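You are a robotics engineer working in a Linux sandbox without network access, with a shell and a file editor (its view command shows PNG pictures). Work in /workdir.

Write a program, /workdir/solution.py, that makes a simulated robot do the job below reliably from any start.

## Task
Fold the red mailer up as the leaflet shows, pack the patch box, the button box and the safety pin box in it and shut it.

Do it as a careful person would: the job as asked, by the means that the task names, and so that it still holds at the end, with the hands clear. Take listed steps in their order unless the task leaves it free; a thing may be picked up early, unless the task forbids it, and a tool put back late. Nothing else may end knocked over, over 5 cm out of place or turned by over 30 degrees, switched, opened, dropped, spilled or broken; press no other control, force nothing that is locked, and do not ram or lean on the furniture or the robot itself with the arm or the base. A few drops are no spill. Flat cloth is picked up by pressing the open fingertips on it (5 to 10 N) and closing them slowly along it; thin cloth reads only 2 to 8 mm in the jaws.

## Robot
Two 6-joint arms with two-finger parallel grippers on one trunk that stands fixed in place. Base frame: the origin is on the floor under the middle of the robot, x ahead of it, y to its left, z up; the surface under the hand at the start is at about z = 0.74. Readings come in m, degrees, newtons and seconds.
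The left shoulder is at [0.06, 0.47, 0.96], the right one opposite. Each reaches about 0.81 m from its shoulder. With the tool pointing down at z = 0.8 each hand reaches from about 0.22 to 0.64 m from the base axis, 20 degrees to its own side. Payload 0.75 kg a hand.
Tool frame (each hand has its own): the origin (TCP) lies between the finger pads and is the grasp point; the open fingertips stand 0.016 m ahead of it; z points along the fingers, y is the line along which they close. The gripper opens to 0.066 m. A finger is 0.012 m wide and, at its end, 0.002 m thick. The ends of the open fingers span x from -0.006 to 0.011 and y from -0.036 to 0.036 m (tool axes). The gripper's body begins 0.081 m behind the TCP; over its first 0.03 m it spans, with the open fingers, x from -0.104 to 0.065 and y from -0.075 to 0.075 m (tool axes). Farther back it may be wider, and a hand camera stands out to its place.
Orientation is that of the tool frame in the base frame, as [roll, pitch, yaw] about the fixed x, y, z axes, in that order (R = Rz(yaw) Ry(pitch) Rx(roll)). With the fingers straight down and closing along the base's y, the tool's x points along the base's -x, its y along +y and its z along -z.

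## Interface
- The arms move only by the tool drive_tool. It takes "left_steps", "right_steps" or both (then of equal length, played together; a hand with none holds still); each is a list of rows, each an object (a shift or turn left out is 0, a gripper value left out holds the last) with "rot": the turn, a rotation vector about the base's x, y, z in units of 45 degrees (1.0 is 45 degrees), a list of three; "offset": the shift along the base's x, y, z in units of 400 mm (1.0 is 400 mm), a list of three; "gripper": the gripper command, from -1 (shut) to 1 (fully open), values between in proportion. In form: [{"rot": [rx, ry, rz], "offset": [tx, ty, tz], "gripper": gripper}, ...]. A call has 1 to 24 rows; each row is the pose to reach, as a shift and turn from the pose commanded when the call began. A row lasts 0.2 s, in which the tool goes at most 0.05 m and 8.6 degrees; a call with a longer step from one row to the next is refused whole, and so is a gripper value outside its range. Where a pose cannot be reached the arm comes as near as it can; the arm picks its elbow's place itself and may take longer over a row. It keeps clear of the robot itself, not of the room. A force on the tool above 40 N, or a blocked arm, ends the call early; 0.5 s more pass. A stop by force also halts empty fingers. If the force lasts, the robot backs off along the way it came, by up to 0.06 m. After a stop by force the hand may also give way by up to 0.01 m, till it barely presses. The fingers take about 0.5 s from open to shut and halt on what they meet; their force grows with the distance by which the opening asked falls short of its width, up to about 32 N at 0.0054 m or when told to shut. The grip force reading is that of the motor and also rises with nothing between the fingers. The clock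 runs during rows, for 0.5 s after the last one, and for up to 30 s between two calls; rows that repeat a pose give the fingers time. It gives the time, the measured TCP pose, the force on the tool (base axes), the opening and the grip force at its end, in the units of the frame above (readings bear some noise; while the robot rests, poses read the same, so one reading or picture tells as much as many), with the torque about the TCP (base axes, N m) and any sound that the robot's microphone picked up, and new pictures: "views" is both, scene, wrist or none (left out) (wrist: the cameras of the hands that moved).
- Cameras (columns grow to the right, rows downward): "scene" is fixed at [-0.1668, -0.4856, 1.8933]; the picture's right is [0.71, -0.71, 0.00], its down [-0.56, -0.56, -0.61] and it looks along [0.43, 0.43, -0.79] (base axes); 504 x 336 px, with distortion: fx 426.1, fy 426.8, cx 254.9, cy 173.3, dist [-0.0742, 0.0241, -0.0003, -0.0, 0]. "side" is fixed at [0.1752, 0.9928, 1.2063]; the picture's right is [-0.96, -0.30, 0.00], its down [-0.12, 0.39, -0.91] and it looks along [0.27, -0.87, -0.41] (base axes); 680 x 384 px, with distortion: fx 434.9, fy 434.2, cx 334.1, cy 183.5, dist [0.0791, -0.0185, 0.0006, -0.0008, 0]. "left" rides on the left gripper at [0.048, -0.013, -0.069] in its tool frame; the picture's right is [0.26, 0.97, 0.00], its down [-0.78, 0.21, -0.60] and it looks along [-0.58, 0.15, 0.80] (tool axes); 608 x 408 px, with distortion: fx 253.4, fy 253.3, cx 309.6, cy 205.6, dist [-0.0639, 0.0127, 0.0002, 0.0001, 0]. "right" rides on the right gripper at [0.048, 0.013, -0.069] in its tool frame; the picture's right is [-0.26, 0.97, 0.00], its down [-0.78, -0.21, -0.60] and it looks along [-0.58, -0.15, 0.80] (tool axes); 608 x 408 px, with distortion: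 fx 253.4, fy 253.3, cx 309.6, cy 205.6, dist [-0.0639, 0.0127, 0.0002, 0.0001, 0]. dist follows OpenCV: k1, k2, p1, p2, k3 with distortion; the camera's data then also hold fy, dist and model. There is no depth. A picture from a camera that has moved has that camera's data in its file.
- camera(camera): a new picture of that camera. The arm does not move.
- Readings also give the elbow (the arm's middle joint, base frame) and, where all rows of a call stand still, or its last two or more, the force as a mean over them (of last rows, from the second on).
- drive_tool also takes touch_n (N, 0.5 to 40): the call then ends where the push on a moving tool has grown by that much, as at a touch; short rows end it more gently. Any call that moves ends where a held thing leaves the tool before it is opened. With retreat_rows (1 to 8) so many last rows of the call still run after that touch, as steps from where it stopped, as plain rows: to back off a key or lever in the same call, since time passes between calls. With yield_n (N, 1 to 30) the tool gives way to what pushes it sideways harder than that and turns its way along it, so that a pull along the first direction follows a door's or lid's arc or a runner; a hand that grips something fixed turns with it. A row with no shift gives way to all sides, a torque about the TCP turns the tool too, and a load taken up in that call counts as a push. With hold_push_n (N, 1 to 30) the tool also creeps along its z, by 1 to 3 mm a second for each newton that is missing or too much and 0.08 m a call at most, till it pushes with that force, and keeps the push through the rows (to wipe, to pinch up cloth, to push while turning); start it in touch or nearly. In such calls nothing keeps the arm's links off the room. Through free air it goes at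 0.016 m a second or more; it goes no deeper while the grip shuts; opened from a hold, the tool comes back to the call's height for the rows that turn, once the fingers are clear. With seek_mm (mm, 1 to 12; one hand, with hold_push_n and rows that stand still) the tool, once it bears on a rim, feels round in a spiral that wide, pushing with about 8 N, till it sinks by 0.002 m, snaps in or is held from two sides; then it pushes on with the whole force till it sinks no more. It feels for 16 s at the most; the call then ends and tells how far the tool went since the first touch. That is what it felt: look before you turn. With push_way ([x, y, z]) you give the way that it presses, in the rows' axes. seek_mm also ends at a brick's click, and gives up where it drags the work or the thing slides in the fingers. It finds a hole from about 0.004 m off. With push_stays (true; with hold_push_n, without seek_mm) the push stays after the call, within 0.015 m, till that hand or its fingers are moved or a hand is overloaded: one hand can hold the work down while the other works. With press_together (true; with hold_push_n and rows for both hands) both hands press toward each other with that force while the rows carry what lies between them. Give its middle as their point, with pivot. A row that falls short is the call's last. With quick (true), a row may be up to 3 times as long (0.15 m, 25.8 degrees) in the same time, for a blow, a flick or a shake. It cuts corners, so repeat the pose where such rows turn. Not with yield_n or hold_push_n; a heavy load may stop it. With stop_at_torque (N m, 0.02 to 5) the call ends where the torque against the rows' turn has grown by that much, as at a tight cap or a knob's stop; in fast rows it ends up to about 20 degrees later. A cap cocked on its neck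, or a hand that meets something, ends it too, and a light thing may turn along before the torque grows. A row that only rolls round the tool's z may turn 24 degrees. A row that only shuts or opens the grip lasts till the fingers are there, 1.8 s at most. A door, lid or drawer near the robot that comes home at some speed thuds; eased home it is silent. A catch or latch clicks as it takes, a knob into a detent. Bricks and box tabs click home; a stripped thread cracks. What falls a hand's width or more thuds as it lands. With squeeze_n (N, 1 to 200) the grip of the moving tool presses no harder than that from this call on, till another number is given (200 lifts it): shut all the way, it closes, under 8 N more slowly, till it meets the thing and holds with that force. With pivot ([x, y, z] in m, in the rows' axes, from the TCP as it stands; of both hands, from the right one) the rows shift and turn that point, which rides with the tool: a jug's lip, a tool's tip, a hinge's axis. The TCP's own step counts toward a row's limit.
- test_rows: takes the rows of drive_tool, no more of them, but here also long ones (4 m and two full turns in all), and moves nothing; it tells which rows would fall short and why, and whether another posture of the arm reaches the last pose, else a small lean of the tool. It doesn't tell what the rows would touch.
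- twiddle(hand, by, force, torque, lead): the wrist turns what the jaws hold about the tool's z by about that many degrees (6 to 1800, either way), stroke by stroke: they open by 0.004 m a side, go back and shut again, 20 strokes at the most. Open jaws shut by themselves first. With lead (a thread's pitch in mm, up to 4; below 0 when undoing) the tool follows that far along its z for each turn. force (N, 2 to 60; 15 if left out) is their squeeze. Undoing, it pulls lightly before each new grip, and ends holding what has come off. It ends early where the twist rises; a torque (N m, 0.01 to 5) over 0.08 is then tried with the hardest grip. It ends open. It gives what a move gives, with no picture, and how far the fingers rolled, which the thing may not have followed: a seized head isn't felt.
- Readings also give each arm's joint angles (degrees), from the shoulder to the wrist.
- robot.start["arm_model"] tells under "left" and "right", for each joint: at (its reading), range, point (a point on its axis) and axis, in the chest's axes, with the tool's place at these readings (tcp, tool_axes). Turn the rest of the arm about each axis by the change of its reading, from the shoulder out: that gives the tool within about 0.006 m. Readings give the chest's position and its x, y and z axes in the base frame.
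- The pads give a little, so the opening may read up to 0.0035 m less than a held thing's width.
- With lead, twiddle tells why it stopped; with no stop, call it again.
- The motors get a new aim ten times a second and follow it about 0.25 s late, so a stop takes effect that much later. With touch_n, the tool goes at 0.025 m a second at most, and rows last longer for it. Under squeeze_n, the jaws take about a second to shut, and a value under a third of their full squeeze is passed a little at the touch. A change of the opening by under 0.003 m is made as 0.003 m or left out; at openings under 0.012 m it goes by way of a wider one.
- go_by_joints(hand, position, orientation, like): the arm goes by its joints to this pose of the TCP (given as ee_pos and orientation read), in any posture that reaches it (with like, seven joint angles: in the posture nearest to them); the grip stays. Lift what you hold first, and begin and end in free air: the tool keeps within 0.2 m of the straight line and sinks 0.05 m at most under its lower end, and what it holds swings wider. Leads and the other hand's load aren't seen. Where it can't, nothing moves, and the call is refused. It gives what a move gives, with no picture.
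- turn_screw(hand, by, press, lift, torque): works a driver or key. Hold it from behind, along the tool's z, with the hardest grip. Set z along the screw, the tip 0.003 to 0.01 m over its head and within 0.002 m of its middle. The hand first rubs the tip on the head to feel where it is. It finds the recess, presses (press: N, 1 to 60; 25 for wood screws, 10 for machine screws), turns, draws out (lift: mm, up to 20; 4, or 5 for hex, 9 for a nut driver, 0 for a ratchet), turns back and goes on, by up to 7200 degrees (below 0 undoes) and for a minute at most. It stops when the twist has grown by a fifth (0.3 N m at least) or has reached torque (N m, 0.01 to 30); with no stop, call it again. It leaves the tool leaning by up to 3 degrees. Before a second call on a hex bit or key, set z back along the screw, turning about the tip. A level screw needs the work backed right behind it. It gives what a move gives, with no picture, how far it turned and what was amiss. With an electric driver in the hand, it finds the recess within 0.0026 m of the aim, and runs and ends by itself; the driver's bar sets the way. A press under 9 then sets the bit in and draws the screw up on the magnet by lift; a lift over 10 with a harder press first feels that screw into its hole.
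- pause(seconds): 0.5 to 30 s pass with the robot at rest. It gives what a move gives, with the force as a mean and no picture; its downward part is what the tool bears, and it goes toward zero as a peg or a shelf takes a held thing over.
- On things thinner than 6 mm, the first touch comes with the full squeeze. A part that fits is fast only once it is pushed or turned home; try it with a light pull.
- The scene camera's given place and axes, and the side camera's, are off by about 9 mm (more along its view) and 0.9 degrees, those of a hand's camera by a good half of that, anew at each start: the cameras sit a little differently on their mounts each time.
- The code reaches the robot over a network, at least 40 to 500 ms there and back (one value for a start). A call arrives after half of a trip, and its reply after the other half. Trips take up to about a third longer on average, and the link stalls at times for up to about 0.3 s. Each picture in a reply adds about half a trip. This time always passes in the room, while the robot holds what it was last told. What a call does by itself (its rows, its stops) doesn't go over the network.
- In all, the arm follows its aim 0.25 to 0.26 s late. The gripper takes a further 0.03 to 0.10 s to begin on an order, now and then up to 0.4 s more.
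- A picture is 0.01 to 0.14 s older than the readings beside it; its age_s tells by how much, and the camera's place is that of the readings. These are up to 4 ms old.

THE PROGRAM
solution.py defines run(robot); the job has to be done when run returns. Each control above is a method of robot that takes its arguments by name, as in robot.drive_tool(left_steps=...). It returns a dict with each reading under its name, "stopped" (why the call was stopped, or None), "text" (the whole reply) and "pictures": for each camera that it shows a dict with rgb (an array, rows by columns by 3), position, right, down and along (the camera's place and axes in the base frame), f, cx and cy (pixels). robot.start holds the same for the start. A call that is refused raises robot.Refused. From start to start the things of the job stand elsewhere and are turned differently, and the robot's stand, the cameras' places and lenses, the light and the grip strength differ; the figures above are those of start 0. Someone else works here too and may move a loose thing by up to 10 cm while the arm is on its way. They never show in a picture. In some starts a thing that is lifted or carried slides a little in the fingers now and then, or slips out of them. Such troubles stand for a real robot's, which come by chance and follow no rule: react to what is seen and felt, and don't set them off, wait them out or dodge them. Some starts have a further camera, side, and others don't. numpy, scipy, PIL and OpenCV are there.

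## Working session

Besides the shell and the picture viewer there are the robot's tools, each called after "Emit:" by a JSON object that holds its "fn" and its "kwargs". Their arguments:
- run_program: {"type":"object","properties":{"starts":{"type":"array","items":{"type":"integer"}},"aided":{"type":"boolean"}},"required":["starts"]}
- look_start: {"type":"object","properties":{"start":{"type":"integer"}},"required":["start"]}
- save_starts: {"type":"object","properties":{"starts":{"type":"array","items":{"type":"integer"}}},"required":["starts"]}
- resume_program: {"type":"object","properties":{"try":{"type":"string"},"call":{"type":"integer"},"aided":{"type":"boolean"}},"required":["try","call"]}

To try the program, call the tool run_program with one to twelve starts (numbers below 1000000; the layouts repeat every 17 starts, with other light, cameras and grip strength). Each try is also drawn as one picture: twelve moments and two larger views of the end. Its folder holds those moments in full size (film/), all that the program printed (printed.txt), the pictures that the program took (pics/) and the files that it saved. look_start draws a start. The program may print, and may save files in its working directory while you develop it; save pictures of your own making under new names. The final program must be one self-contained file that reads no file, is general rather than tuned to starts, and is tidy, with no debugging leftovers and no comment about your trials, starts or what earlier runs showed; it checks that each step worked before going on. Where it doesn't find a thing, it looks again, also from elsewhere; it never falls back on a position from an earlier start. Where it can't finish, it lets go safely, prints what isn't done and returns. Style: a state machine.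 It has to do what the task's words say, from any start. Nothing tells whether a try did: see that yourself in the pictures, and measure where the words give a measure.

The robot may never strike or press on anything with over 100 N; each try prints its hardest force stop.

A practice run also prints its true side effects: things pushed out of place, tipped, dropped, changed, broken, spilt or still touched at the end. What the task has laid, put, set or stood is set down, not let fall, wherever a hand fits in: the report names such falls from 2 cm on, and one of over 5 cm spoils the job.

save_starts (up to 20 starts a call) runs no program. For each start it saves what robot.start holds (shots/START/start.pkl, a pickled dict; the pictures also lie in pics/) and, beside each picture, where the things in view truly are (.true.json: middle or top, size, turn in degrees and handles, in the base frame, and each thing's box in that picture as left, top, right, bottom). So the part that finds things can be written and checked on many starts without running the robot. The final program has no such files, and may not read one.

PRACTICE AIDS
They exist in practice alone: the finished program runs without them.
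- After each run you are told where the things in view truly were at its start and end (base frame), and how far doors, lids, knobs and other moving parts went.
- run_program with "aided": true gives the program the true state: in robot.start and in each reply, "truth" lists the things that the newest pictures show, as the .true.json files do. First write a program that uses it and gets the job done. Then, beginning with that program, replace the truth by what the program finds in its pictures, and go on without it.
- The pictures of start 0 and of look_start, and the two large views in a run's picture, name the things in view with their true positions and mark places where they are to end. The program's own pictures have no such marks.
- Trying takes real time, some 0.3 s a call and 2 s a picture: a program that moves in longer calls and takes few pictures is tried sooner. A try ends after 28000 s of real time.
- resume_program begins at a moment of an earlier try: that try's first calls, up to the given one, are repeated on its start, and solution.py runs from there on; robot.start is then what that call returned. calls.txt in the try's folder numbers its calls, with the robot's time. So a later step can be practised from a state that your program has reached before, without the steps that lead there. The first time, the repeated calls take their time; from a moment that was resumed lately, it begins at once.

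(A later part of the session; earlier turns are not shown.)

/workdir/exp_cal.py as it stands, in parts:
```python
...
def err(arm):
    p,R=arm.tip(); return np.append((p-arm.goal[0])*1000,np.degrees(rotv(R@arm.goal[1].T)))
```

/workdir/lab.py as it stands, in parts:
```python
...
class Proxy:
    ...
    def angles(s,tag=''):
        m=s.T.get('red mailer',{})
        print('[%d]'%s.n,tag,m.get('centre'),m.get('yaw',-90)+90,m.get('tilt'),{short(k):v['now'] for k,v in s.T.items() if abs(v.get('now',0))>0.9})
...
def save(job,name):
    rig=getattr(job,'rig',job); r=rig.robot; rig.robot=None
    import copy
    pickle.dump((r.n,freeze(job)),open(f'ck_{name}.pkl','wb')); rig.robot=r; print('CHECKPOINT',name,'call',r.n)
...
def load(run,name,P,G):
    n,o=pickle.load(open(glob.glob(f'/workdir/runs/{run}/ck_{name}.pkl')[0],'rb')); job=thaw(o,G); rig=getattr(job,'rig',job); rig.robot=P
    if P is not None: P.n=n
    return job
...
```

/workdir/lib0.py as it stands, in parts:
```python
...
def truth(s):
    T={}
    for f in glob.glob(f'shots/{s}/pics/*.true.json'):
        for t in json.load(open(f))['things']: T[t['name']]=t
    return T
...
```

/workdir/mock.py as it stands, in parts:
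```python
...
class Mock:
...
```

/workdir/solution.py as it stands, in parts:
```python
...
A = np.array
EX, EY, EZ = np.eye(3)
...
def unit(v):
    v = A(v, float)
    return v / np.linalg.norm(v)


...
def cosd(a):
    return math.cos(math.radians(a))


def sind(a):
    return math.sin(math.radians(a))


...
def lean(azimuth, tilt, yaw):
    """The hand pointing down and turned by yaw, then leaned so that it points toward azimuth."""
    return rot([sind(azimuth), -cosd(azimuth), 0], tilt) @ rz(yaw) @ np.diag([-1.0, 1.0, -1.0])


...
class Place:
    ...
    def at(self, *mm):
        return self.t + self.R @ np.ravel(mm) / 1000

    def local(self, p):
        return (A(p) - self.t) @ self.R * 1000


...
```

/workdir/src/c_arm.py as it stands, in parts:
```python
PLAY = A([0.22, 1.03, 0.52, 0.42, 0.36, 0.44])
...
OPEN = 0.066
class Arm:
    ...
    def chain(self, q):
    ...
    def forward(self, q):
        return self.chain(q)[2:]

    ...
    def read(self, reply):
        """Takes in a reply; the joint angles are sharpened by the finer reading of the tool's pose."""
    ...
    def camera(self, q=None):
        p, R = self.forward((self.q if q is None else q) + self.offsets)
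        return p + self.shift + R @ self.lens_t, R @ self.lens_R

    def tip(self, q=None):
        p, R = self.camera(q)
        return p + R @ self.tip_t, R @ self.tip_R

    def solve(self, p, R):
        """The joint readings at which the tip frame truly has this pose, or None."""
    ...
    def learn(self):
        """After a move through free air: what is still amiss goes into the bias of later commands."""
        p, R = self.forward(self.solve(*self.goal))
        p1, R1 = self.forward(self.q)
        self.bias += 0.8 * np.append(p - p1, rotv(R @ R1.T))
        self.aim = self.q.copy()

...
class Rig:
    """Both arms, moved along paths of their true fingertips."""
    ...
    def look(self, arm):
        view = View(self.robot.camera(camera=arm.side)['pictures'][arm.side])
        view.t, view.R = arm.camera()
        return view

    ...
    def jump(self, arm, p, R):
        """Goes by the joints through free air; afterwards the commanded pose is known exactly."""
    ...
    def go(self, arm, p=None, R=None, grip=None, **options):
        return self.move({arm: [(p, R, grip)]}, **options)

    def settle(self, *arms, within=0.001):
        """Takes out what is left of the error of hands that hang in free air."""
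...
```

```bash
cd /workdir && cat src/c_arm.py lab.py exp_cal.py mk.sh dry.sh mock.py
```

```text
PLAY = A([0.22, 1.03, 0.52, 0.42, 0.36, 0.44])
TIP_IN_TOOL = A([0.0045, 0, 0.016])
UPPER_ARM, FOREARM, HAND = A([0.05955, 0, 0.3]), 0.3, 0.1997
OPEN = 0.066


class Arm:
    """One arm: its kinematics, the corrections found for them, its readings and its last command.

    The tip frame has the tool's axes and lies midway between the very ends of the fingers."""

    def __init__(self, side, start):
        self.side, self.sign = side, -1 if side == 'left' else 1
        model = start['arm_model'][side]
        self.shoulder = A(model['point'][1]) + A(start['chest position']).round(3)
        self.limits = np.delete(A(model['range']), 2, 0)
        self.offsets, self.shift = np.zeros(6), np.zeros(3)
        self.read(start)
        view = View(start['pictures'][side])
        p, R = self.forward(self.q)
        self.lens_R, self.lens_t = R.T @ view.R, R.T @ (view.t - p)
        self.lens_given = self.lens_R, self.lens_t
        self.tip_R, self.tip_t = self.lens_R.T, self.lens_R.T @ (TIP_IN_TOOL - self.lens_t)
        self.grip = OPEN
        self.command, self.aim, self.way, self.bias = (p, R), self.q.copy(), np.zeros(6), np.zeros(6)
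        self.goal = self.tip()
        self.sights = []

    def chain(self, q):
        R1 = rz(self.sign * q[0])
        R2 = R1 @ rot(EY, q[1])
        R3 = R2 @ rot(EY, q[2])
        R4 = R3 @ rz(self.sign * q[3])
        R = R4 @ rot(EY, q[4]) @ rz(self.sign * q[5])
        elbow = self.shoulder + R2 @ UPPER_ARM
        wrist = elbow + R3[:, 2] * FOREARM
        axes = A([self.sign * EZ, R1[:, 1], R1[:, 1], self.sign * R3[:, 2], R4[:, 1], self.sign * R[:, 2]])
        return A([self.shoulder, self.shoulder, elbow, wrist, wrist, wrist]), axes, wrist + R[:, 2] * HAND, R

    def forward(self, q):
        return self.chain(q)[2:]

    def jacobian(self, q):
        points, axes, p, _ = self.chain(q)
        return np.vstack([np.cross(axes, p - points).T, axes.T]) * math.radians(1)

    def inverse(self, p, R):
        w = p - R[:, 2] * HAND - self.shoulder
        a, b, d = np.linalg.norm(UPPER_ARM), FOREARM, np.linalg.norm(w)
        if d > a + b:
            return None
        azimuth = math.degrees(math.atan2(w[1], w[0]))
        upper = math.degrees(math.acos(w[2] / d) - math.acos((a * a + d * d - b * b) / (2 * a * d)))
        bend = 180 - math.degrees(math.acos((a * a + b * b - d * d) / (2 * a * b)))
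        kink = math.degrees(math.atan2(UPPER_ARM[0], UPPER_ARM[2]))
        M = (rz(azimuth) @ rot(EY, upper + bend)).T @ R
        wrist = np.degrees([math.atan2(M[1, 2], M[0, 2]), math.acos(np.clip(M[2, 2], -1, 1)),
                            math.atan2(M[2, 1], -M[2, 0])])
        return A([self.sign * azimuth, upper - kink, bend + kink,
                  self.sign * wrist[0], wrist[1], self.sign * wrist[2]])

    def read(self, reply):
        """Takes in a reply; the joint angles are sharpened by the finer reading of the tool's pose."""
        q = np.delete(A(reply[self.side + '_joint angles'], float), 2)
        seen = Rotation.from_euler('xyz', reply[self.side + '_orientation'], degrees=True).as_matrix()
        p, R = self.forward(q)
        weight = np.repeat([1 / 1e-4, 1 / 7e-4], 3)
        J = self.jacobian(q) * weight[:, None]
        miss = np.append(A(reply[self.side + '_ee_pos']) - p, rotv(seen @ R.T)) * weight
        self.q = q + np.linalg.solve(J.T @ J + np.eye(6) / 0.04 ** 2, J.T @ miss)
        self.width = reply[self.side + '_width']
        self.force = A(reply[self.side + '_contact_force'])

    def camera(self, q=None):
        p, R = self.forward((self.q if q is None else q) + self.offsets)
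        return p + self.shift + R @ self.lens_t, R @ self.lens_R

    def tip(self, q=None):
        p, R = self.camera(q)
        return p + R @ self.tip_t, R @ self.tip_R

    def solve(self, p, R):
        """The joint readings at which the tip frame truly has this pose, or None."""
        tool = R @ self.tip_R.T @ self.lens_R.T
        q = self.inverse(p - R @ self.tip_R.T @ self.tip_t - tool @ self.lens_t - self.shift, tool)
        if q is None:
            return None
        q = q - self.offsets
        return q if np.all(q > self.limits[:, 0] + 2) and np.all(q < self.limits[:, 1] - 1.5) else None

    def lead(self, q):
        """The tool pose to command so that the joints, which trail by their friction, come to q."""
        change = q - self.aim
        moves = abs(change) > 0.04
        self.way = np.where(moves, np.sign(change), self.way)
        self.aim = np.where(moves, q, self.aim)
        p, R = self.forward(q + PLAY * self.way)
        return p + self.bias[:3], rotm(self.bias[3:]) @ R

    def learn(self):
        """After a move through free air: what is still amiss goes into the bias of later commands."""
        p, R = self.forward(self.solve(*self.goal))
        p1, R1 = self.forward(self.q)
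        self.bias += 0.8 * np.append(p - p1, rotv(R @ R1.T))
        self.aim = self.q.copy()

    def restart(self):
        """After a call that ended early the command lies where the tool has got to."""
        self.command, self.aim = self.forward(self.q), self.q.copy()
        self.way, self.bias, self.goal = np.zeros(6), np.zeros(6), self.tip()

    def find_fingers(self, view):
        fit = fit_pose(view, self.tip_R, self.tip_t, lambda eye: finger_edges(self.width), finger_on_light,
                       (40, 25, 12, 6, 3), (0.005, 0.01))
        if fit and fit['hits'] > 55:
            self.tip_R, self.tip_t = fit['R'], fit['t']
            self.goal = self.tip()
            return True
        return False


def calibrate(arms, places):
    """Fits joint offsets, camera mounts and the blank's places to all sights of the flat blank."""
    slack = np.concatenate([[0.7, 0.7, 0.8, 2.0, 2.0, 4.0], [0.002] * 3, [0.005] * 3, [0.01] * 3])

    def apply(x):
        for arm, v in zip(arms, x[:15 * len(arms)].reshape(-1, 15) * slack):
            arm.offsets, arm.shift = v[:6], v[6:9]
            arm.lens_t, arm.lens_R = arm.lens_given[1] + v[9:12], rotm(v[12:]) @ arm.lens_given[0]
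        return [Place(p.x + v[0] / 100, p.y + v[1] / 100, p.yaw + v[2])
                for p, v in zip(places, x[15 * len(arms):].reshape(-1, 3))]

    def misses(x):
        moved, out = apply(x), [x[:15 * len(arms)], x[15 * len(arms):] / 10]
        for arm in arms:
            for q, index, fit, root in arm.sights:
                t, R = arm.camera(q)
                dR = R.T @ moved[index].R @ fit['R'].T
                out.append(root @ np.append(R.T @ (moved[index].t - t) - dR @ fit['t'], rotv(dR)))
        return np.concatenate(out)

    best = least_squares(misses, np.zeros(15 * len(arms) + 3 * len(places)), loss='soft_l1', f_scale=2,
                         max_nfev=12, diff_step=None)
    places = apply(best.x)
    for arm in arms:
        arm.goal = arm.tip(arm.aim)
    return places


def sight(arm, view, place, index):
    """Notes how the camera of this arm sees the flat blank, for the calibration."""
    fit = fit_blank(view, place)
    if fit:
        spread = np.linalg.inv(fit['info']) * 0.8 ** 2 + np.diag([3e-4 ** 2] * 3 + [1e-3 ** 2] * 3)
        arm.sights.append((arm.q.copy(), index, fit, np.linalg.cholesky(np.linalg.inv(spread)).T))
    return fit


class Rig:
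    """Both arms, moved along paths of their true fingertips."""

    def __init__(self, robot):
        self.robot = robot
        self.left, self.right = Arm('left', robot.start), Arm('right', robot.start)
        self.arms = (self.left, self.right)
        self.heard = []

    def take(self, reply):
        for arm in self.arms:
            arm.read(reply)
        self.heard += [line for line in reply['text'].split('\n') if 'sound' in line or 'heard' in line]
        return reply

    def look(self, arm):
        view = View(self.robot.camera(camera=arm.side)['pictures'][arm.side])
        view.t, view.R = arm.camera()
        return view

    def move(self, paths, step=0.025, turn=6.0, **options):
        """paths: for each arm the same number of waypoints (point, axes, opening); None keeps a value.

        Tells whether the move ran to its end."""
        rows = {arm: [] for arm in paths}
        last = {arm: (*arm.goal, arm.grip) for arm in paths}
        legs = list(zip(*paths.values()))
        for leg, points in enumerate(legs, 1):
            ends = {arm: [old if new is None else new for new, old in zip(point, last[arm])]
                    for arm, point in zip(paths, points)}
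            count = max(max(1, math.ceil(np.linalg.norm(p - last[arm][0]) / step - 1e-3),
                            math.ceil(turn_between(last[arm][1], R) / turn - 1e-3))
                        for arm, (p, R, _) in ends.items())
            shares = np.arange(1, count + 1) / count
            if leg == len(legs):
                shares = np.append(shares[:-1], 1 - A([0.45, 0.15, 0]) / count)
            for arm, (p, R, grip) in ends.items():
                p0, R0, grip0 = last[arm]
                for s in shares:
                    pose = p0 + (p - p0) * s, rotm(rotv(R @ R0.T) * s) @ R0
                    q = arm.solve(*pose)
                    if q is None:
                        raise Trouble(f'the {arm.side} hand cannot reach {pose[0].round(3)}')
                    rows[arm].append((pose, q, grip0 + (grip - grip0) * s))
            last = ends
        total = len(next(iter(rows.values())))
        size = math.ceil(total / math.ceil(total / 24))
        for first in range(0, total, size):
            steps = {}
            for arm in paths:
                p0, R0 = arm.command
                steps[arm.side + '_steps'] = []
                for arm.goal, q, arm.grip in rows[arm][first:first + size]:
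                    arm.command = p, R = self.within_row(arm.command, arm.lead(q))
                    steps[arm.side + '_steps'].append(dict(
                        offset=((p - p0) / 0.4).tolist(), rot=(rotv(R @ R0.T) / math.radians(45)).tolist(),
                        gripper=float(np.clip(2 * arm.grip / OPEN - 1, -1, 1))))
            reply = self.take(self.robot.drive_tool(**steps, **options))
            if reply['stopped'] or 'short by' in reply['text']:
                for arm in paths:
                    arm.restart()
                return False
        return True

    @staticmethod
    def within_row(old, new):
        share = min(1, 0.049 / (np.linalg.norm(new[0] - old[0]) + 1e-9),
                    8.5 / (turn_between(old[1], new[1]) + 1e-9))
        return old[0] + (new[0] - old[0]) * share, rotm(rotv(new[1] @ old[1].T) * share) @ old[1]

    def jump(self, arm, p, R):
        """Goes by the joints through free air; afterwards the commanded pose is known exactly."""
        q = arm.solve(p, R)
        if q is None:
            raise Trouble(f'the {arm.side} hand cannot reach {p.round(3)}')
        arm.command = tool, axes = arm.forward(q)
        self.take(self.robot.go_by_joints(
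            hand=arm.side, position=tool.tolist(), like=np.insert(q, 2, 0).tolist(),
            orientation=Rotation.from_matrix(axes).as_euler('xyz', degrees=True).tolist()))
        arm.goal, arm.aim, arm.way, arm.bias = (p, R), arm.q.copy(), np.zeros(6), np.zeros(6)

    def go(self, arm, p=None, R=None, grip=None, **options):
        return self.move({arm: [(p, R, grip)]}, **options)

    def settle(self, *arms, within=0.001):
        """Takes out what is left of the error of hands that hang in free air."""
        for _ in range(3):
            off = [arm for arm in arms if np.linalg.norm(arm.tip()[0] - arm.goal[0]) > within
                   or turn_between(arm.tip()[1], arm.goal[1]) > 1.2]
            if not off:
                return
            for arm in off:
                arm.learn()
            self.move({arm: [(None, None, None)] for arm in off})


"dev harness: logging robot proxy, truth, checkpoints"
import pickle, contextlib, glob, time, traceback, numpy as np
np.set_printoptions(precision=1,suppress=True,linewidth=170)
class Proxy:
    def __init__(s,robot,n0=0):
        s._r=robot; s.start=robot.start; s.Refused=robot.Refused; s.n=n0; s.log=[]; s.T={}; s.note('start',{},robot.start)
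    def note(s,name,kw,r):
        if r.get('truth'): s.T={t['name'].replace('red mailer ',''):t for t in r['truth']}
        s.log.append(dict(n=s.n,name=name,kw=kw,r={k:v for k,v in r.items() if k!='pictures'}))
        if r.get('stopped'): print('   [%d] stopped:'%s.n,r['stopped'][:140])
        for l in r.get('text','').split('\n'):
            if 'short by' in l or 'sound' in l or 'heard' in l: print('   [%d]'%s.n,l[:200])
    def __getattr__(s,name):
        if name.startswith('_'): raise AttributeError(name)
        def f(**kw):
            s.n+=1; r=getattr(s._r,name)(**kw); s.note(name,kw,r); return r
        return f
    def angles(s,tag=''):
        m=s.T.get('red mailer',{})
        print('[%d]'%s.n,tag,m.get('centre'),m.get('yaw',-90)+90,m.get('tilt'),{short(k):v['now'] for k,v in s.T.items() if abs(v.get('now',0))>0.9})
def short(k):
    k=k.replace(' wall','').replace('lid wing','wing'); w=k.split()
    return k if len(w)==1 else ''.join(x[0] for x in w)
def save(job,name):
    rig=getattr(job,'rig',job); r=rig.robot; rig.robot=None
    import copy
    pickle.dump((r.n,freeze(job)),open(f'ck_{name}.pkl','wb')); rig.robot=r; print('CHECKPOINT',name,'call',r.n)
def freeze(o,memo=None):
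    memo={} if memo is None else memo
    if id(o) in memo: return memo[id(o)]
    if isinstance(o,dict): return {k:freeze(v,memo) for k,v in o.items()}
    if isinstance(o,(list,tuple)): return type(o)(freeze(v,memo) for v in o)
    if hasattr(o,'__dict__') and not callable(o):
        d=memo[id(o)]={'__cls':type(o).__name__}; d.update({k:freeze(v,memo) for k,v in o.__dict__.items()}); return d
    return o
def thaw(o,G,memo=None):
    memo={} if memo is None else memo
    if id(o) in memo: return memo[id(o)]
    if isinstance(o,dict):
        if '__cls' in o:
            x=memo[id(o)]=object.__new__(G[o['__cls']]); x.__dict__.update({k:thaw(v,G,memo) for k,v in o.items() if k!='__cls'}); return x
        return {k:thaw(v,G,memo) for k,v in o.items()}
    if isinstance(o,(list,tuple)): return type(o)(thaw(v,G,memo) for v in o)
    return o
def load(run,name,P,G):
    n,o=pickle.load(open(glob.glob(f'/workdir/runs/{run}/ck_{name}.pkl')[0],'rb')); job=thaw(o,G); rig=getattr(job,'rig',job); rig.robot=P
    if P is not None: P.n=n
    return job
def main(robot,body):
    with open('out.txt','w',buffering=1) as f, contextlib.redirect_stdout(f):
        P=Proxy(robot); t=time.time()
        try: body(P)
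        except Exception: traceback.print_exc(file=f)
        finally: pickle.dump(P.log,open('log.pkl','wb')); print('real time %.0f s'%(time.time()-t))
def truth_place(P):
    m=P.T['red mailer']; return Place(m['centre'][0],m['centre'][1],m['yaw']+90)
def aim_camera(arm,eye,target,roll):
    "tip pose that puts the camera near eye, with target in the upper middle of the picture"
    d=unit(target-eye); az=math.degrees(math.atan2(d[1],d[0])); tilt=math.degrees(math.acos(-d[2]))
    R=lean(az,tilt,roll)@rot(EY,12)
    return eye+R@A([-.045,0,.085]),R
def err(arm):
    p,R=arm.tip(); return np.append((p-arm.goal[0])*1000,np.degrees(rotv(R@arm.goal[1].T)))
#!/bin/bash
# usage: mk.sh < body(P) ; src/*.py + experiment body -> solution.py
cd /workdir; cat src/*.py > core.py
{ cat core.py; echo "
import sys; sys.path.insert(0,'/workdir')
import lab
def run(robot): lab.main(robot,body)"; cat; } > solution.py
python3 -c "import solution"
#!/bin/bash
cd /workdir; python3 -c "
import solution,mock,lab
solution.body(lab.Proxy(mock.Mock(${1:-0})))"
"kinematic stand-in for offline path checks (no physics, no pictures)"
import pickle, numpy as np, core, lib0
from scipy.spatial.transform import Rotation as Ro
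class Mock:
    class Refused(Exception): pass
    def __init__(s,start=0,rig=None):
        s.start=pickle.load(open(f'/workdir/shots/{start}/start.pkl','rb')); s.start['truth']=list(lib0.truth(start).values())
        s.a={h:core.Arm(h,s.start) for h in ('left','right')}; s.state={k:v for k,v in s.start.items() if k not in('arm_model',)}; s.g={'left':1,'right':1}; s.trace=[]
        if rig:
            for a in rig.arms: s.a[a.side].command=a.command; s.a[a.side].q=a.q.copy(); s.g[a.side]=a.grip/.033-1
            s.update()
    def update(s):
        for h,a in s.a.items():
            p,R=a.forward(a.q); s.state.update({h+'_ee_pos':p.tolist(),h+'_orientation':Ro.from_matrix(R).as_euler('xyz',degrees=True).tolist(),h+'_joint angles':np.insert(a.q,2,0).tolist(),h+'_width':(s.g[h]+1)*.033})
    def drive_tool(s,**kw):
        for h,a in s.a.items():
            p0,R0=a.command
            for row in kw.get(h+'_steps') or []:
                a.command=(p0+np.array(row['offset'])*.4,core.rotm(np.array(row['rot'])*np.pi/4)@R0); q=a.inverse(*a.command); s.g[h]=row['gripper']
                if q is None or np.any(q<a.limits[:,0]) or np.any(q>a.limits[:,1]): print('MOCK: out of reach',h,q); continue
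                if abs(q-a.q).max()>25: print('MOCK: jump',h,a.q,q)
                a.q=np.clip(a.q,q-core.PLAY,q+core.PLAY)
        s.update(); return dict(s.state)
    def go_by_joints(s,hand,position,orientation,like=None):
        a=s.a[hand]; a.command=(np.array(position),Ro.from_euler('xyz',orientation,degrees=True).as_matrix()); a.q=a.inverse(*a.command); s.update(); return dict(s.state)
    def camera(s,camera): return dict(s.state)
    def pause(s,seconds): return dict(s.state)
```

```bash
cd /workdir && cat t9.py sheet.py lib0.py; ls runs; ls runs/007_start0; python3 -c "
import json,pprint
d=json.load(open('shots/0/pics/000_side.true.json')) if False else None
import glob
print(glob.glob('shots/0/**/*',recursive=True))
"; sed -n '/def run(robot)/,$p' solution.py
```

```text
from core import *
import pickle,sys,glob
np.set_printoptions(precision=2,suppress=True,linewidth=170)
st=pickle.load(open('shots/0/start.pkl','rb'))
def grav(a,q):
    pts,ax,p,R=a.chain(q)
    ms=[(0.8,pts[1]+(pts[2]-pts[1])*.7,2),(.32,pts[2]+(pts[3]-pts[2])*.35,3),(.42,pts[2]+(pts[3]-pts[2])*.85,4),(.115,pts[3]+R[:,2]*.045,5),(.6,p+R@A([-.02,0,-.1]),6)]
    return A([sum(ax[j]@np.cross(c-pts[j],[0,0,-9.81*m]) for m,c,k in ms if k>j) for j in range(6)])
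for f in glob.glob(f'runs/{sys.argv[1]}*/D.pkl'):
  D=pickle.load(open(f,'rb'))
  for i,h in enumerate(['left','right']):
    a=Arm(h,st); qd,way,qc,q,e=[A([d[i][k] for d in D]) for k in range(5)]; G=A([grav(a,x) for x in q]); big=np.arange(len(D))%3==0
    for j in range(6):
        X=np.column_stack([way[:,j],way[:,j]*abs(G[:,j]),G[:,j],np.ones(len(D))]); y=(q-qc)[:,j]; x=np.linalg.solve(X.T@X+np.eye(4)*1e-2,X.T@y); r=y-X@x
        print(h,j,x,'resid big %.2f small %.2f'%(r[big].std(),r[~big].std()),'raw %.2f'%(q-qd)[:,j].std(),'G %.2f±%.2f'%(G[:,j].mean(),G[:,j].std()))
import sys,glob,cv2,numpy as np
# sheet.py run cam cols scale [x0 y0 x1 y1] [first last]
a=sys.argv; d=sorted(glob.glob(f'/workdir/runs/{int(a[1]):03d}_*'))[0]
fs=sorted(sum([glob.glob(f'{d}/pics/*_{c}.png') for c in a[2].split(',')],[]),key=lambda f:int(f.split('/')[-1].split('_')[0])); cols=int(a[3]); sc=float(a[4])
rest=list(map(int,a[5:])); crop=None
if len(rest)>=4: crop=rest[:4]; rest=rest[4:]
if rest: fs=[f for f in fs if rest[0]<=int(f.split('/')[-1].split('_')[0])<=rest[1]]
else: fs=[f for f in fs if not f.split('/')[-1].startswith('000')]
ims=[]
for f in fs:
    im=cv2.imread(f)
    if crop: im=im[crop[1]:crop[3],crop[0]:crop[2]]
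    im=cv2.resize(im,None,fx=sc,fy=sc,interpolation=cv2.INTER_CUBIC if sc>1 else cv2.INTER_AREA); im=(255*(im/255.)**0.65).astype('uint8')
    cv2.putText(im,f.split('/')[-1][:-4],(4,16),0,0.55,(0,255,255),1); ims.append(im)
H=max(i.shape[0] for i in ims); W=max(i.shape[1] for i in ims)
ims=[np.pad(i,((0,H-i.shape[0]),(0,W-i.shape[1]),(0,0))) for i in ims]
while len(ims)%cols: ims.append(np.zeros_like(ims[0]))
cv2.imwrite('/workdir/v/a.png',np.vstack([np.hstack(ims[i:i+cols]) for i in range(0,len(ims),cols)])); print(len(fs))
import json,glob,pickle,numpy as np,cv2
def truth(s):
    T={}
    for f in glob.glob(f'shots/{s}/pics/*.true.json'):
        for t in json.load(open(f))['things']: T[t['name']]=t
    return T
def mframe(T):
    m=T['red mailer']; c=np.array(m['centre'])
    a=np.array(T['red mailer left outer wall']['pivot'])-np.array(T['red mailer right inner wall']['pivot'])
    a=a/np.linalg.norm(a); Y=a; X=np.cross(Y,[0,0,1]); R=np.array([X,Y,[0,0,1]]).T
    return c,R
def project(p,P):
    R=np.array([p['right'],p['down'],p['along']]); Q=(P-np.array(p['position']))@R.T
    x=Q[...,0]/Q[...,2]; y=Q[...,1]/Q[...,2]; k1,k2,p1,p2,k3=p['dist']; r2=x*x+y*y; g=1+k1*r2+k2*r2**2+k3*r2**3
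    xd=x*g+2*p1*x*y+p2*(r2+2*x*x); yd=y*g+p1*(r2+2*y*y)+2*p2*x*y
    return np.stack([p['f']*xd+p['cx'],p['fy']*yd+p['cy']],-1)
002_start0
003_start0
004_start0
005_start0
005_start12
006_start0
007_start0
008_start3
calls.txt
ck_cal.pkl
film
film.png
log.pkl
out.txt
pics
printed.txt
solution.py
['shots/0/start.pkl', 'shots/0/pics', 'shots/0/pics/000_scene.png', 'shots/0/pics/000_left.json', 'shots/0/pics/000_left.png', 'shots/0/pics/000_side.true.json', 'shots/0/pics/000_scene.json', 'shots/0/pics/000_scene.true.json', 'shots/0/pics/000_right.true.json', 'shots/0/pics/000_right.png', 'shots/0/pics/000_left.true.json', 'shots/0/pics/000_side.json', 'shots/0/pics/000_right.json', 'shots/0/pics/000_side.png']
def run(robot): lab.main(robot,body)
def truth_place(P):
    m=P.T['red mailer']; return Place(m['centre'][0],m['centre'][1],m['yaw']+90)
def aim_camera(arm,eye,target,roll):
    "tip pose that puts the camera near eye, with target in the upper middle of the picture"
    d=unit(target-eye); az=math.degrees(math.atan2(d[1],d[0])); tilt=math.degrees(math.acos(-d[2]))
    R=lean(az,tilt,roll)@rot(EY,12)
    return eye+R@A([-.045,0,.085]),R
def err(arm):
    p,R=arm.tip(); return np.append((p-arm.goal[0])*1000,np.degrees(rotv(R@arm.goal[1].T)))
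def body(P):
    rig=Rig(P); L,Rr=rig.arms; rng=np.random.default_rng(0); D=[]
    rig.jump(L,A([.36,.25,.92]),lean(-40,20,-30)); print(P.log[-1]['r']['text']); rig.jump(Rr,A([.36,-.25,.92]),lean(40,20,30))
    for k in range(90):
        way={}
        for arm in rig.arms:
            s=-arm.sign
            while 1:
                if k%3==0: p=A([rng.uniform(.3,.5),s*rng.uniform(.13,.3),rng.uniform(.83,.95)]); R=lean(-s*rng.uniform(-30,140),rng.uniform(0,50),-s*rng.uniform(-30,120))
                else: sc=rng.choice([.003,.01,.03]); p=arm.goal[0]+rng.normal(size=3)*sc; R=rotm(rng.normal(size=3)*sc*2)@arm.goal[1]
                qs=[arm.solve(arm.goal[0]+(p-arm.goal[0])*t,rotm(rotv(R@arm.goal[1].T)*t)@arm.goal[1]) for t in np.linspace(0,1,8)]
                if all(q is not None and q[4]>18 and q[1]<66 and abs(q[5])<150 and abs(q[3])<120 for q in qs) and p[2]>.81 and s*p[1]>.12 and p[0]<.52 and p[0]>.28: break
            way[arm]=[(p,R,None)]
        rig.move(way); D.append([(a.solve(*a.goal),a.way.copy(),a.inverse(*a.command),a.q.copy(),err(a)) for a in rig.arms])
    import pickle; pickle.dump(D,open('D.pkl','wb'))
    for i in (0,1): print(np.std([d[i][4] for d in D],0),np.mean([d[i][4] for d in D],0))
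```

View /workdir/start0/pics/000_scene.png

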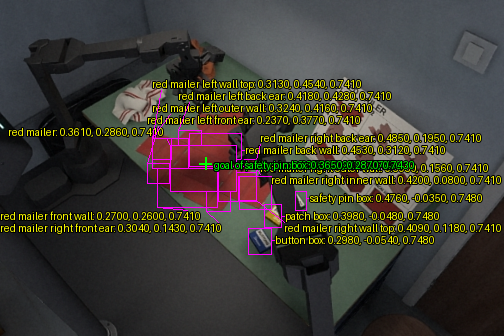

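View /workdir/start0/pics/000_side.png

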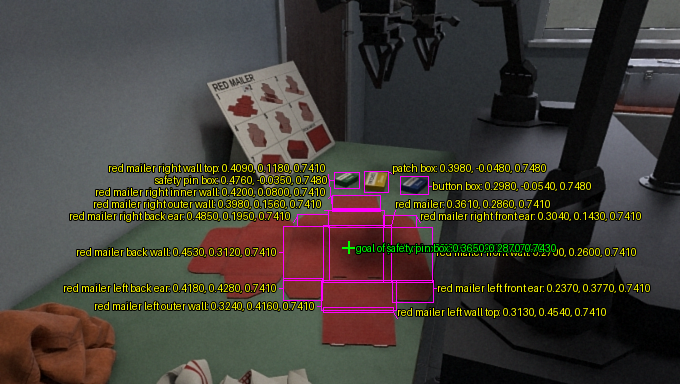

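```bash
cd /workdir && python3 -c "
import lib0
for k,v in lib0.truth(0).items(): print({a:b for a,b in v.items() if a not in ('box',)})
" | cut -c1-520; cat runs/007_start0/printed.txt | tail -40; cat runs/007_start0/out.txt | tail -30
```

```text
{'name': 'red mailer', 'centre': [0.361, 0.286, 0.741], 'size': [0.196, 0.118, 0.003], 'yaw': -74.0, 'tilt': 0, 'foot_top_z': [0.74, 0.743]}
{'name': 'patch box', 'centre': [0.398, -0.048, 0.748], 'size': [0.095, 0.052, 0.016], 'yaw': -84.0, 'tilt': 0, 'foot_top_z': [0.74, 0.756]}
{'name': 'red mailer inside', 'top': [0.365, 0.287, 0.743], 'size': [0.152, 0.091], 'yaw': -74.0}
{'name': 'button box', 'centre': [0.298, -0.054, 0.748], 'size': [0.07, 0.046, 0.016], 'yaw': -105.0, 'tilt': 0, 'foot_top_z': [0.74, 0.756]}
{'name': 'safety pin box', 'centre': [0.476, -0.035, 0.748], 'size': [0.06, 0.04, 0.016], 'yaw': -108.0, 'tilt': 0, 'foot_top_z': [0.74, 0.756]}
{'name': 'red mailer front wall', 'centre': [0.27, 0.26, 0.741], 'moves': 'turns', 'axis': [-0.27, 0.96, 0.0], 'pivot': [0.304, 0.27, 0.741], 'now': 0.0, 'shut_open': [90.0, 0.0]}
{'name': 'red mailer right front ear', 'centre': [0.304, 0.143, 0.741], 'handles': [[0.313, 0.125, 0.741]], 'moves': 'turns', 'axis': [-0.96, -0.27, 0.0], 'pivot': [0.295, 0.168, 0.741], 'now': -0.0, 'shut_open': [90.0, 0.0]}
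{'name': 'red mailer right outer wall', 'centre': [0.398, 0.156, 0.741], 'moves': 'turns', 'axis': [-0.96, -0.27, 0.0], 'pivot': [0.388, 0.191, 0.741], 'now': -0.0, 'shut_open': [90.0, 0.0]}
{'name': 'red mailer back wall', 'centre': [0.453, 0.312, 0.741], 'moves': 'turns', 'axis': [0.27, -0.96, 0.0], 'pivot': [0.418, 0.302, 0.741], 'now': -0.0, 'shut_open': [90.0, 0.0]}
{'name': 'red mailer right inner wall', 'centre': [0.42, 0.08, 0.741], 'handles': [[0.428, 0.053, 0.741]], 'moves': 'turns', 'axis': [-0.96, -0.27, 0.0], 'pivot': [0.41, 0.115, 0.741], 'now': 0.0, 'shut_open': [90.0, 0.0]}
{'name': 'red mailer right wall top', 'centre': [0.409, 0.118, 0.741], 'moves': 'turns', 'axis': [-0.96, -0.27, 0.0], 'pivot': [0.408, 0.121, 0.741], 'now': 0.0, 'shut_open': [90.0, 0.0]}
{'name': 'red mailer left front ear', 'centre': [0.237, 0.377, 0.741], 'handles': [[0.235, 0.398, 0.741]], 'moves': 'turns', 'axis': [0.96, 0.27, 0.0], 'pivot': [0.243, 0.351, 0.741], 'now': -0.0, 'shut_open': [90.0, 0.0]}
{'name': 'red mailer right back ear', 'centre': [0.485, 0.195, 0.741], 'handles': [[0.487, 0.174, 0.741]], 'moves': 'turns', 'axis': [-0.96, -0.27, 0.0], 'pivot': [0.48, 0.221, 0.741], 'now': 0.0, 'shut_open': [90.0, 0.0]}
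{'name': 'red mailer left outer wall', 'centre': [0.324, 0.416, 0.741], 'moves': 'turns', 'axis': [0.96, 0.27, 0.0], 'pivot': [0.334, 0.38, 0.741], 'now': -0.0, 'shut_open': [90.0, 0.0]}
{'name': 'red mailer left back ear', 'centre': [0.418, 0.428, 0.741], 'handles': [[0.409, 0.447, 0.741]], 'moves': 'turns', 'axis': [0.96, 0.27, 0.0], 'pivot': [0.428, 0.403, 0.741], 'now': 0.0, 'shut_open': [90.0, 0.0]}
{'name': 'red mailer left wall top', 'centre': [0.313, 0.454, 0.741], 'moves': 'turns', 'axis': [0.96, 0.27, 0.0], 'pivot': [0.314, 0.451, 0.741], 'now': 0.0, 'shut_open': [90.0, 0.0]}
[-0.9 -1.7  4.8 -0.4 -0.  -0.1] [ 1.4  1.1 -0.3  0.1 -0.1  0.3] 215
[-1.7 -2.5 -7.5 -0.1  1.  -0.2] [-0.   0.2  0.5 -0.2 -0.3  0.5] 267
[-0.1  0.7  2.5  0.5 -0.2  0.2] [ 0.3 -0.4  1.6 -0.3  0.2 -0.1] 258
[ 0.5  0.5  3.1 -0.7  0.4  1.3] [-0.8 -0.1  1.1  0.1  0.1  0.2] 262
[ 1.   0.7  1.7 -1.2  0.3  0.4] [-1.2  1.   0.7  0.5 -0.1  0.1] 287
[-2.  -0.7 -0.4  0.  -0.1 -0.4] [-0.3  0.6  0.4  0.3  0.4  0.1] 293
[-1.1 -2.1 -1.4 -0.1  0.1 -0.3] [-0.5 -0.3 -3.3 -0.3 -0.3 -0.3] 264
[ 0.4  2.9 -1.9  1.  -1.4 -0.7] [ 3.3 -0.  -1.9 -0.1 -1.   0.4] 200
[1.  1.2 2.9 0.6 1.3 0.6] [-1.6 -2.7  0.5 -0.5 -0.4  0.9] 283
0.7212772369384766 0.36328944028797044 0.28699635651504485 15.725784841929803 0.361 0.286 16.0
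[ 0.3  0.1 -0.2 -0.6 -0.7  0.3] [-0.5  1.  -0.6] [ 3.2  4.9 -1. ]
   [-0.1 -0.4 -0.1] [0.2 0.1 0.1]
   [-0.2  0.2 -0.4] [-0.  -0.1 -0. ]
   [ 0.  -0.9  0.2] [ 0.  -0.1  0.1]
   [ 0.1 -0.   0.3] [ 0.  0. -0.]
   [-0.5  0.3 -0.4] [ 0.1 -0.1 -0. ]
   [0.1 0.5 0.2] [-0.1 -0.1 -0. ]
   [ 0.2 -0.5 -0.2] [0.1 0.  0. ]
   [-0.2  0.5  0.1] [-0. -0.  0.]
[-0.8 -0.1 -0.   2.5 -0.2  1.4] [ 0.5 -1.   0.2] [2.8 0.9 3.3]
   [ 0.2  0.3 -0. ] [ 0.1  0.  -0.1]
   [-0.3 -0.1 -0.1] [-0.   0.   0.1]
   [0.1 0.2 0.3] [ 0.1 -0.1  0. ]
   [-0.1 -0.4  0.3] [-0.  0.  0.]
   [ 0.8 -0.7 -0. ] [ 0.  0. -0.]
   [-0.1  0.2  0.3] [-0.   0.   0.1]
   [ 0.3 -0.1 -1. ] [ 0.   0.1 -0. ]
   [ 0.1 -0.  -0.1] [ 0.   0.  -0.1]
CHECKPOINT cal call 74
real time 73 s
```

```bash
cd /workdir && sed -n '/^def body/,$p' runs/007_start0/solution.py; python3 t9.py 008
```

```text
def body(P):
    rig=Rig(P); L,Rr=rig.arms; pl=truth_place(P)
    for a in rig.arms: print(a.find_fingers(View(P.start['pictures'][a.side])))
    rng=np.random.default_rng(0)
    for arm in rig.arms:
        if arm is Rr: rig.go(L,A([.33,.42,1.0]),lean(0,0,0))
        k=0
        while k<8:
            c=pl.at(30,0 if arm is L else -100,0)
            eye=c+A([rng.uniform(-.12,.05),rng.uniform(-.15,.12) if arm is L else rng.uniform(-.3,-.05),rng.uniform(.2,.33)])
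            p,R=aim_camera(arm,eye,c,rng.uniform(-60,60)+(-20 if arm is L else 50)); q=arm.solve(p,R)
            if q is None or q[4]<25 or abs(q[5])>120 or q[1]>62: continue
            k+=1; rig.go(arm,p,R); e0=err(arm); rig.settle(arm); f=sight(arm,rig.look(arm),pl,0); print(e0,err(arm),f and f['hits'])
    t=time.time(); pl2,=calibrate(rig.arms,[pl]); print(time.time()-t,pl2.x,pl2.y,pl2.yaw,pl.x,pl.y,pl.yaw)
    for a in rig.arms:
        print(a.offsets,a.shift*1000,(a.lens_t-a.lens_given[1])*1000)
        for q,i,f,root in a.sights:
            t,R=a.camera(q); Rc=pl2.R@f['R'].T; tc=pl2.t-Rc@f['t']; print('  ',(tc+Rc@a.tip_t-a.tip(q)[0])*1000,np.degrees(rotv(Rc@R.T)))
    rig.place=pl2; lab.save(rig,'cal') if P.n>20 and 'Mock' not in str(P._r) else 0
import time
left 0 [-0.17  0.    0.    0.01] resid big 0.08 small 0.09 raw 0.10 G 0.00±0.00
left 1 [-0.5  -0.08  0.16  0.28] resid big 0.13 small 0.14 raw 0.23 G 6.16±1.18
left 2 [-0.54  0.03  0.04  0.17] resid big 0.17 small 0.17 raw 0.19 G 3.16±0.26
left 3 [-0.18  0.05  0.69  0.01] resid big 0.17 small 0.17 raw 0.31 G -0.07±0.21
left 4 [-0.2   0.11  0.39  0.01] resid big 0.21 small 0.18 raw 0.26 G 0.06±0.16
left 5 [-0.17 -1.42 -1.07 -0.04] resid big 0.24 small 0.23 raw 0.34 G -0.00±0.03
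right 0 [-0.2   0.    0.    0.02] resid big 0.10 small 0.10 raw 0.10 G 0.00±0.00
right 1 [-0.44 -0.1   0.16  0.27] resid big 0.11 small 0.13 raw 0.22 G 5.99±1.11
right 2 [-0.02 -0.12  0.13 -0.12] resid big 0.14 small 0.16 raw 0.20 G 3.07±0.25
right 3 [-0.21 -0.08  0.68 -0.02] resid big 0.28 small 0.21 raw 0.30 G -0.12±0.17
right 4 [-0.22 -0.23  0.38 -0.02] resid big 0.18 small 0.17 raw 0.21 G 0.05±0.14
right 5 [-0.23 -1.36 -1.73  0.04] resid big 0.28 small 0.29 raw 0.35 G 0.01±0.03
```

```bash
cd /workdir && python3 - <<'E'
s=open('src/c_arm.py').read()
s=s.replace('''PLAY = A([0.22, 1.03, 0.52, 0.42, 0.36, 0.44])
''','''PLAY = A([0.19, 0.47, 0.42, 0.2, 0.21, 0.22])
PLAY_PER_LOAD = A([0, 0.09, 0, 0, 0, 0])
SAG_PER_LOAD = A([0, 0.205, 0.09, 0.68, 0.38, 0])
''')
a=s.index('    def lead(self, q):'); b=s.index('    def find_fingers')
s=s[:a]+'''    def loads(self, q):
        """The torques that the arm's own weight puts on its joints."""
        points, axes, p, R = self.chain(q)
        shoulder, elbow, wrist = points[1:4]
        masses = ((0.8, shoulder + (elbow - shoulder) * 0.7), (0.32, elbow + (wrist - elbow) * 0.35),
                  (0.42, elbow + (wrist - elbow) * 0.85), (0.115, wrist + R[:, 2] * 0.045),
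                  (0.6, p + R @ A([-0.02, 0, -0.1])))
        return A([sum(axes[j] @ np.cross(c - points[j], -9.81 * m * EZ) for m, c in masses[max(j - 1, 0):])
                  for j in range(6)])

    def lead(self, q):
        """The tool pose to command so that the joints, which sag and trail by their friction, come to q."""
        change = q - self.aim
        moves = abs(change) > 0.04
        self.trim = np.where(moves & (change * self.way < 0), 0, self.trim)
        self.way = np.where(moves, np.sign(change), self.way)
        self.aim = np.where(moves, q, self.aim)
        load = self.loads(q)
        return self.forward(q + (PLAY + PLAY_PER_LOAD * abs(load)) * self.way - SAG_PER_LOAD * load + self.trim)

    def correct(self):
        """Has the next command take out what the joints of a hand in free air are still short of."""
        q = self.solve(*self.goal)
        miss = q - self.q
        off = abs(miss) > 0.07
        self.trim = np.where(off, np.where(miss * self.way > 0, self.trim + miss, 0), self.trim)
        self.way, self.aim = np.where(off, np.sign(miss), self.way), q

    def restart(self):
        """After a call that ended early the command lies where the tool has got to."""
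        self.command, self.aim = self.forward(self.q), self.q.copy()
        self.way, self.trim, self.goal = np.zeros(6), np.zeros(6), self.tip()

'''+s[b:]
s=s.replace("self.way, self.bias = (p, R)","self.way, self.trim = (p, R)")
s=s.replace('''        arm.command = tool, axes = arm.forward(q)
''','''        arm.aim, arm.trim = arm.q.copy(), np.zeros(6)
        arm.command = tool, axes = arm.lead(q)
''')
s=s.replace('''        arm.goal, arm.aim, arm.way, arm.bias = (p, R), arm.q.copy(), np.zeros(6), np.zeros(6)
''','''        arm.goal = p, R
''')
s=s.replace("arm.learn()","arm.correct()")
open('src/c_arm.py','w').write(s)
s=open('mock.py').read()
s=s.replace("a.q=np.clip(a.q,q-core.PLAY,q+core.PLAY)","G=a.loads(q); q=q+core.SAG_PER_LOAD*G; pl=core.PLAY+core.PLAY_PER_LOAD*abs(G); a.q=np.clip(a.q,q-pl,q+pl)")
open('mock.py','w').write(s)
E
cat >> exp_cal.py <<'E'
def fdir(az,tilt,ydir=None):
    "tool axes: fingers point toward az (deg, base), tilt from straight down; ydir: closing line as near as possible"
    z=A([sind(tilt)*cosd(az),sind(tilt)*sind(az),-cosd(tilt)]); y=unit(ydir-z*(z@ydir)); return np.column_stack([np.cross(y,z),y,z])
E
cat exp_cal.py - <<'E' | ./mk.sh
def body(P):
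    rig=lab.load('007_start0','cal',P,globals()); L,Rr=rig.arms; pl=rig.place
    for a in rig.arms: a.trim=np.zeros(6)
    def st(tag):
        P.angles(tag); print('      L',pl.local(L.tip()[0]),L.force,'R',pl.local(Rr.tip()[0]+Rr.tip()[1][:,1]*sg*Rr.width/2),Rr.force)
    # right: lower finger toward +Y of the mailer
    for sg in (1,-1):
        R=fdir(90+pl.yaw,55,-sg*EZ); q=Rr.solve(pl.at(0,-270,10),R); print(sg,q)
        if q is not None and abs(q[5])<140: break
    off=-R[:,1]*sg*OPEN/2
    rig.jump(Rr,pl.at(0,-275,60)+off,R)
    RL=lean(0,0,0)
    rig.jump(L,pl.at(0,-40,60),RL); rig.go(L,pl.at(0,-40,12),grip=0); print(err(L)); rig.settle(L); print(err(L))
    rig.go(L,pl.at(0,-40,-1)); st('pressed')
    rig.go(Rr,pl.at(0,-262,10)+off); print(err(Rr)); rig.settle(Rr); print(err(Rr))
    if 'Mock' not in str(P._r): rig.sg=sg; lab.save(rig,'a')
    rig.go(Rr,pl.at(0,-258,0)+off,step=.005); rig.look(Rr); st('down')
    rig.go(Rr,pl.at(0,-245,0)+off,step=.005); rig.look(Rr); st('push')
    for Y,Z in ((-244,6),(-243,12),(-240,20),(-232,30)):
        rig.go(Rr,pl.at(0,Y,Z)+off,step=.003); rig.look(Rr); st('lift')
    P.camera(camera='side')
E
python3 - <<'E'
import solution,mock,lab
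P=lab.Proxy(mock.Mock(0)); solution.Rig.look=lambda s,a:None
solution.body(P)
E
```

```text
1 [ 38.8  60.9  66.1  67.8  53.3 155.3]
-1 [ 38.3  62.8  62.   65.9  55.5 -22.2]
[ 0.6  0.8  0.  -0.1  0.   0.1]
[ 0.6  0.8  0.  -0.1  0.   0.1]
[78] pressed [0.361, 0.286, 0.741] 16.0 0 {}
      L [  0.8 -39.3  -1. ] [ 0.  -0.3 -0.6] R [   0.4 -272.1   66.2] [-0.6  0.6 -0.5]
[-0.  -0.  -0.1 -0.   0.   0. ]
[-0.  -0.  -0.1 -0.   0.   0. ]
[80] down [0.361, 0.286, 0.741] 16.0 0 {}
      L [  0.8 -39.3  -1. ] [ 0.  -0.3 -0.6] R [  -0.1 -258.    -0.1] [-0.6  0.6 -0.5]
[81] push [0.361, 0.286, 0.741] 16.0 0 {}
      L [  0.8 -39.3  -1. ] [ 0.  -0.3 -0.6] R [  -0.1 -245.    -0.1] [-0.6  0.6 -0.5]
[82] lift [0.361, 0.286, 0.741] 16.0 0 {}
      L [  0.8 -39.3  -1. ] [ 0.  -0.3 -0.6] R [  -0.1 -244.     5.9] [-0.6  0.6 -0.5]
[83] lift [0.361, 0.286, 0.741] 16.0 0 {}
      L [  0.8 -39.3  -1. ] [ 0.  -0.3 -0.6] R [  -0.1 -243.    11.9] [-0.6  0.6 -0.5]
[84] lift [0.361, 0.286, 0.741] 16.0 0 {}
      L [  0.8 -39.3  -1. ] [ 0.  -0.3 -0.6] R [  -0.1 -240.    19.9] [-0.6  0.6 -0.5]
[85] lift [0.361, 0.286, 0.741] 16.0 0 {}
      L [  0.8 -39.3  -1. ] [ 0.  -0.3 -0.6] R [  -0.1 -232.    29.9] [-0.6  0.6 -0.5]
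```

Emit:
{"fn": "resume_program", "kwargs": {"try": "007_start0", "call": 74, "aided": true}}

```text
start 0: the program ran to its end; ended at 117 s after 21 calls; force stops 0; side effects: kit box is still touched; picture: runs/009_start0/film.png
truly, at the start (base frame, m): red mailer middle [0.361, 0.286, 0.741], turned -74.0 degrees; patch box middle [0.398, -0.048, 0.748], turned -84.0 degrees; red mailer inside top [0.365, 0.287, 0.743], turned -74.0 degrees; button box middle [0.298, -0.054, 0.748], turned -105.0 degrees; safety pin box middle [0.476, -0.035, 0.748], turned -108.0 degrees; red mailer front wall middle [0.27, 0.26, 0.741], turned to 0.0 degrees (shut 90.0, open 0.0); red mailer right front ear middle [0.304, 0.143, 0.741], turned to -0.0 degrees (shut 90.0, open 0.0); red mailer right outer wall middle [0.398, 0.156, 0.741], turned to -0.0 degrees (shut 90.0, open 0.0); red mailer back wall middle [0.453, 0.312, 0.741], turned to -0.0 degrees (shut 90.0, open 0.0); red mailer right inner wall middle [0.42, 0.08, 0.741], turned to 0.0 degrees (shut 90.0, open 0.0); red mailer right wall top middle [0.409, 0.118, 0.741], turned to 0.0 degrees (shut 90.0, open 0.0); red mailer left front ear middle [0.237, 0.377, 0.741], turned to -0.0 degrees (shut 90.0, open 0.0); red mailer right back ear middle [0.485, 0.195, 0.741], turned to 0.0 degrees (shut 90.0, open 0.0); red mailer left outer wall middle [0.324, 0.416, 0.741], turned to -0.0 degrees (shut 90.0, open 0.0); red mailer left back ear middle [0.418, 0.428, 0.741], turned to 0.0 degrees (shut 90.0, open 0.0); red mailer left wall top middle [0.313, 0.454, 0.741], turned to 0.0 degrees (shut 90.0, open 0.0)
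truly, at the end (base frame, m): red mailer middle [0.361, 0.286, 0.741], turned -74.0 degrees; patch box middle [0.398, -0.048, 0.748], turned -84.0 degrees; red mailer inside top [0.365, 0.287, 0.743], turned -74.0 degrees; button box middle [0.298, -0.054, 0.748], turned -105.0 degrees; safety pin box middle [0.476, -0.026, 0.748], turned -109.0 degrees; red mailer right inner wall middle [0.42, 0.08, 0.741], turned to -0.0 degrees (shut 90.0, open 0.0); red mailer right wall top middle [0.409, 0.118, 0.741], turned to -0.0 degrees (shut 90.0, open 0.0); red mailer right outer wall middle [0.398, 0.156, 0.741], turned to 0.0 degrees (shut 90.0, open 0.0); red mailer back wall middle [0.453, 0.312, 0.741], turned to 0.0 degrees (shut 90.0, open 0.0); red mailer front wall middle [0.27, 0.26, 0.741], turned to 0.0 degrees (shut 90.0, open 0.0); red mailer right back ear middle [0.485, 0.195, 0.741], turned to 0.0 degrees (shut 90.0, open 0.0); red mailer right front ear middle [0.304, 0.143, 0.741], turned to 0.0 degrees (shut 90.0, open 0.0); red mailer left outer wall middle [0.324, 0.416, 0.741], turned to -0.0 degrees (shut 90.0, open 0.0); red mailer left back ear middle [0.418, 0.428, 0.741], turned to 0.0 degrees (shut 90.0, open 0.0); red mailer left front ear middle [0.237, 0.377, 0.742], turned to 0.0 degrees (shut 90.0, open 0.0); red mailer lid middle [0.543, 0.338, 0.741], turned to -0.0 degrees (shut 90.0, open 0.0)
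truly, parts that move: red mailer front wall turns from 90 (shut) to 0 (open) degrees: 0 at the start, 0 to 0 on the way, 0 at the end; red mailer right front ear turns from 90 (shut) to 0 (open) degrees: -0 at the start, -0 to -0 on the way, 0 at the end; red mailer right outer wall turns from 90 (shut) to 0 (open) degrees: -0 at the start, -0 to -0 on the way, 0 at the end; red mailer back wall turns from 90 (shut) to 0 (open) degrees: -0 at the start, -0 to -0 on the way, 0 at the end; red mailer right inner wall turns from 90 (shut) to 0 (open) degrees: 0 at the start, 0 to 0 on the way, -0 at the end; red mailer right wall top turns from 90 (shut) to 0 (open) degrees: 0 at the start, 0 to 0 on the way, -0 at the end; red mailer left front ear turns from 90 (shut) to 0 (open) degrees: -0 at the start, -0 to -0 on the way, 0 at the end; red mailer right back ear turns from 90 (shut) to 0 (open) degrees: 0 at the start, 0 to 0 on the way, 0 at the end
```

```bash
cd /workdir && cat runs/009_start0/out.txt; ls runs/009_start0/pics; python3 sheet.py 9 right,side 3 0.8
```

```text
1 [ 38.8  60.9  66.1  67.8  53.3 155.3]
-1 [ 38.3  62.8  62.   65.9  55.5 -22.2]
[-3.   0.4 -1.5 -0.1  0.3 -0.3]
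[-1.7 -0.1 -0.  -0.  -0.   0.3]
[81] pressed [0.361, 0.286, 0.741] 16.0 0 {}
      L [ -2.1 -39.5   2.5] [-1.5  1.7 12.4] R [  -1.5 -274.7   58. ] [-1.  -0.1  1.6]
[ 0.1  0.6  0.6 -0.1  0.1  0.2]
[ 0.1  0.6  0.6 -0.1  0.1  0.2]
CHECKPOINT a call 82
[84] down [0.361, 0.286, 0.741] 16.0 0 {}
      L [ -2.  -39.6   2.4] [-1.9  1.2 12.9] R [   3.1 -256.7    8.4] [-4.1 -4.8  5.3]
[86] push [0.361, 0.286, 0.741] 16.0 0 {}
      L [ -2.  -39.6   2.4] [-2.2  1.1 14.7] R [   3.7 -245.6    6.9] [-5.4 -6.   4.8]
[88] lift [0.361, 0.286, 0.741] 16.0 0 {}
      L [ -1.9 -39.6   2.4] [-3.1  2.6 13.8] R [  -0.6 -243.4    6.9] [ 5.3  4.1 -3.5]
[90] lift [0.361, 0.286, 0.741] 16.0 0 {}
      L [ -2.  -39.8   2.5] [-2.6  2.  14.3] R [  -0.1 -243.1   12.6] [ 5.2  4.5 -2.1]
[92] lift [0.361, 0.286, 0.741] 16.0 0 {}
      L [ -2.  -39.8   2.5] [-2.5  2.4 14.1] R [  -0.  -239.3   22.7] [ 0.7  1.4 -2.9]
[94] lift [0.361, 0.286, 0.741] 16.0 0 {}
      L [ -2.  -39.8   2.5] [-2.6  2.1 14.1] R [   0.1 -232.    31.4] [-1.  -0.3 -1.8]
real time 45 s
090_right.json
090_right.png
103_right.json
103_right.png
105_right.json
105_right.png
107_right.json
107_right.png
110_right.json
110_right.png
112_right.json
112_right.png
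114_right.json
114_right.png
115_side.json
115_side.png
8
```

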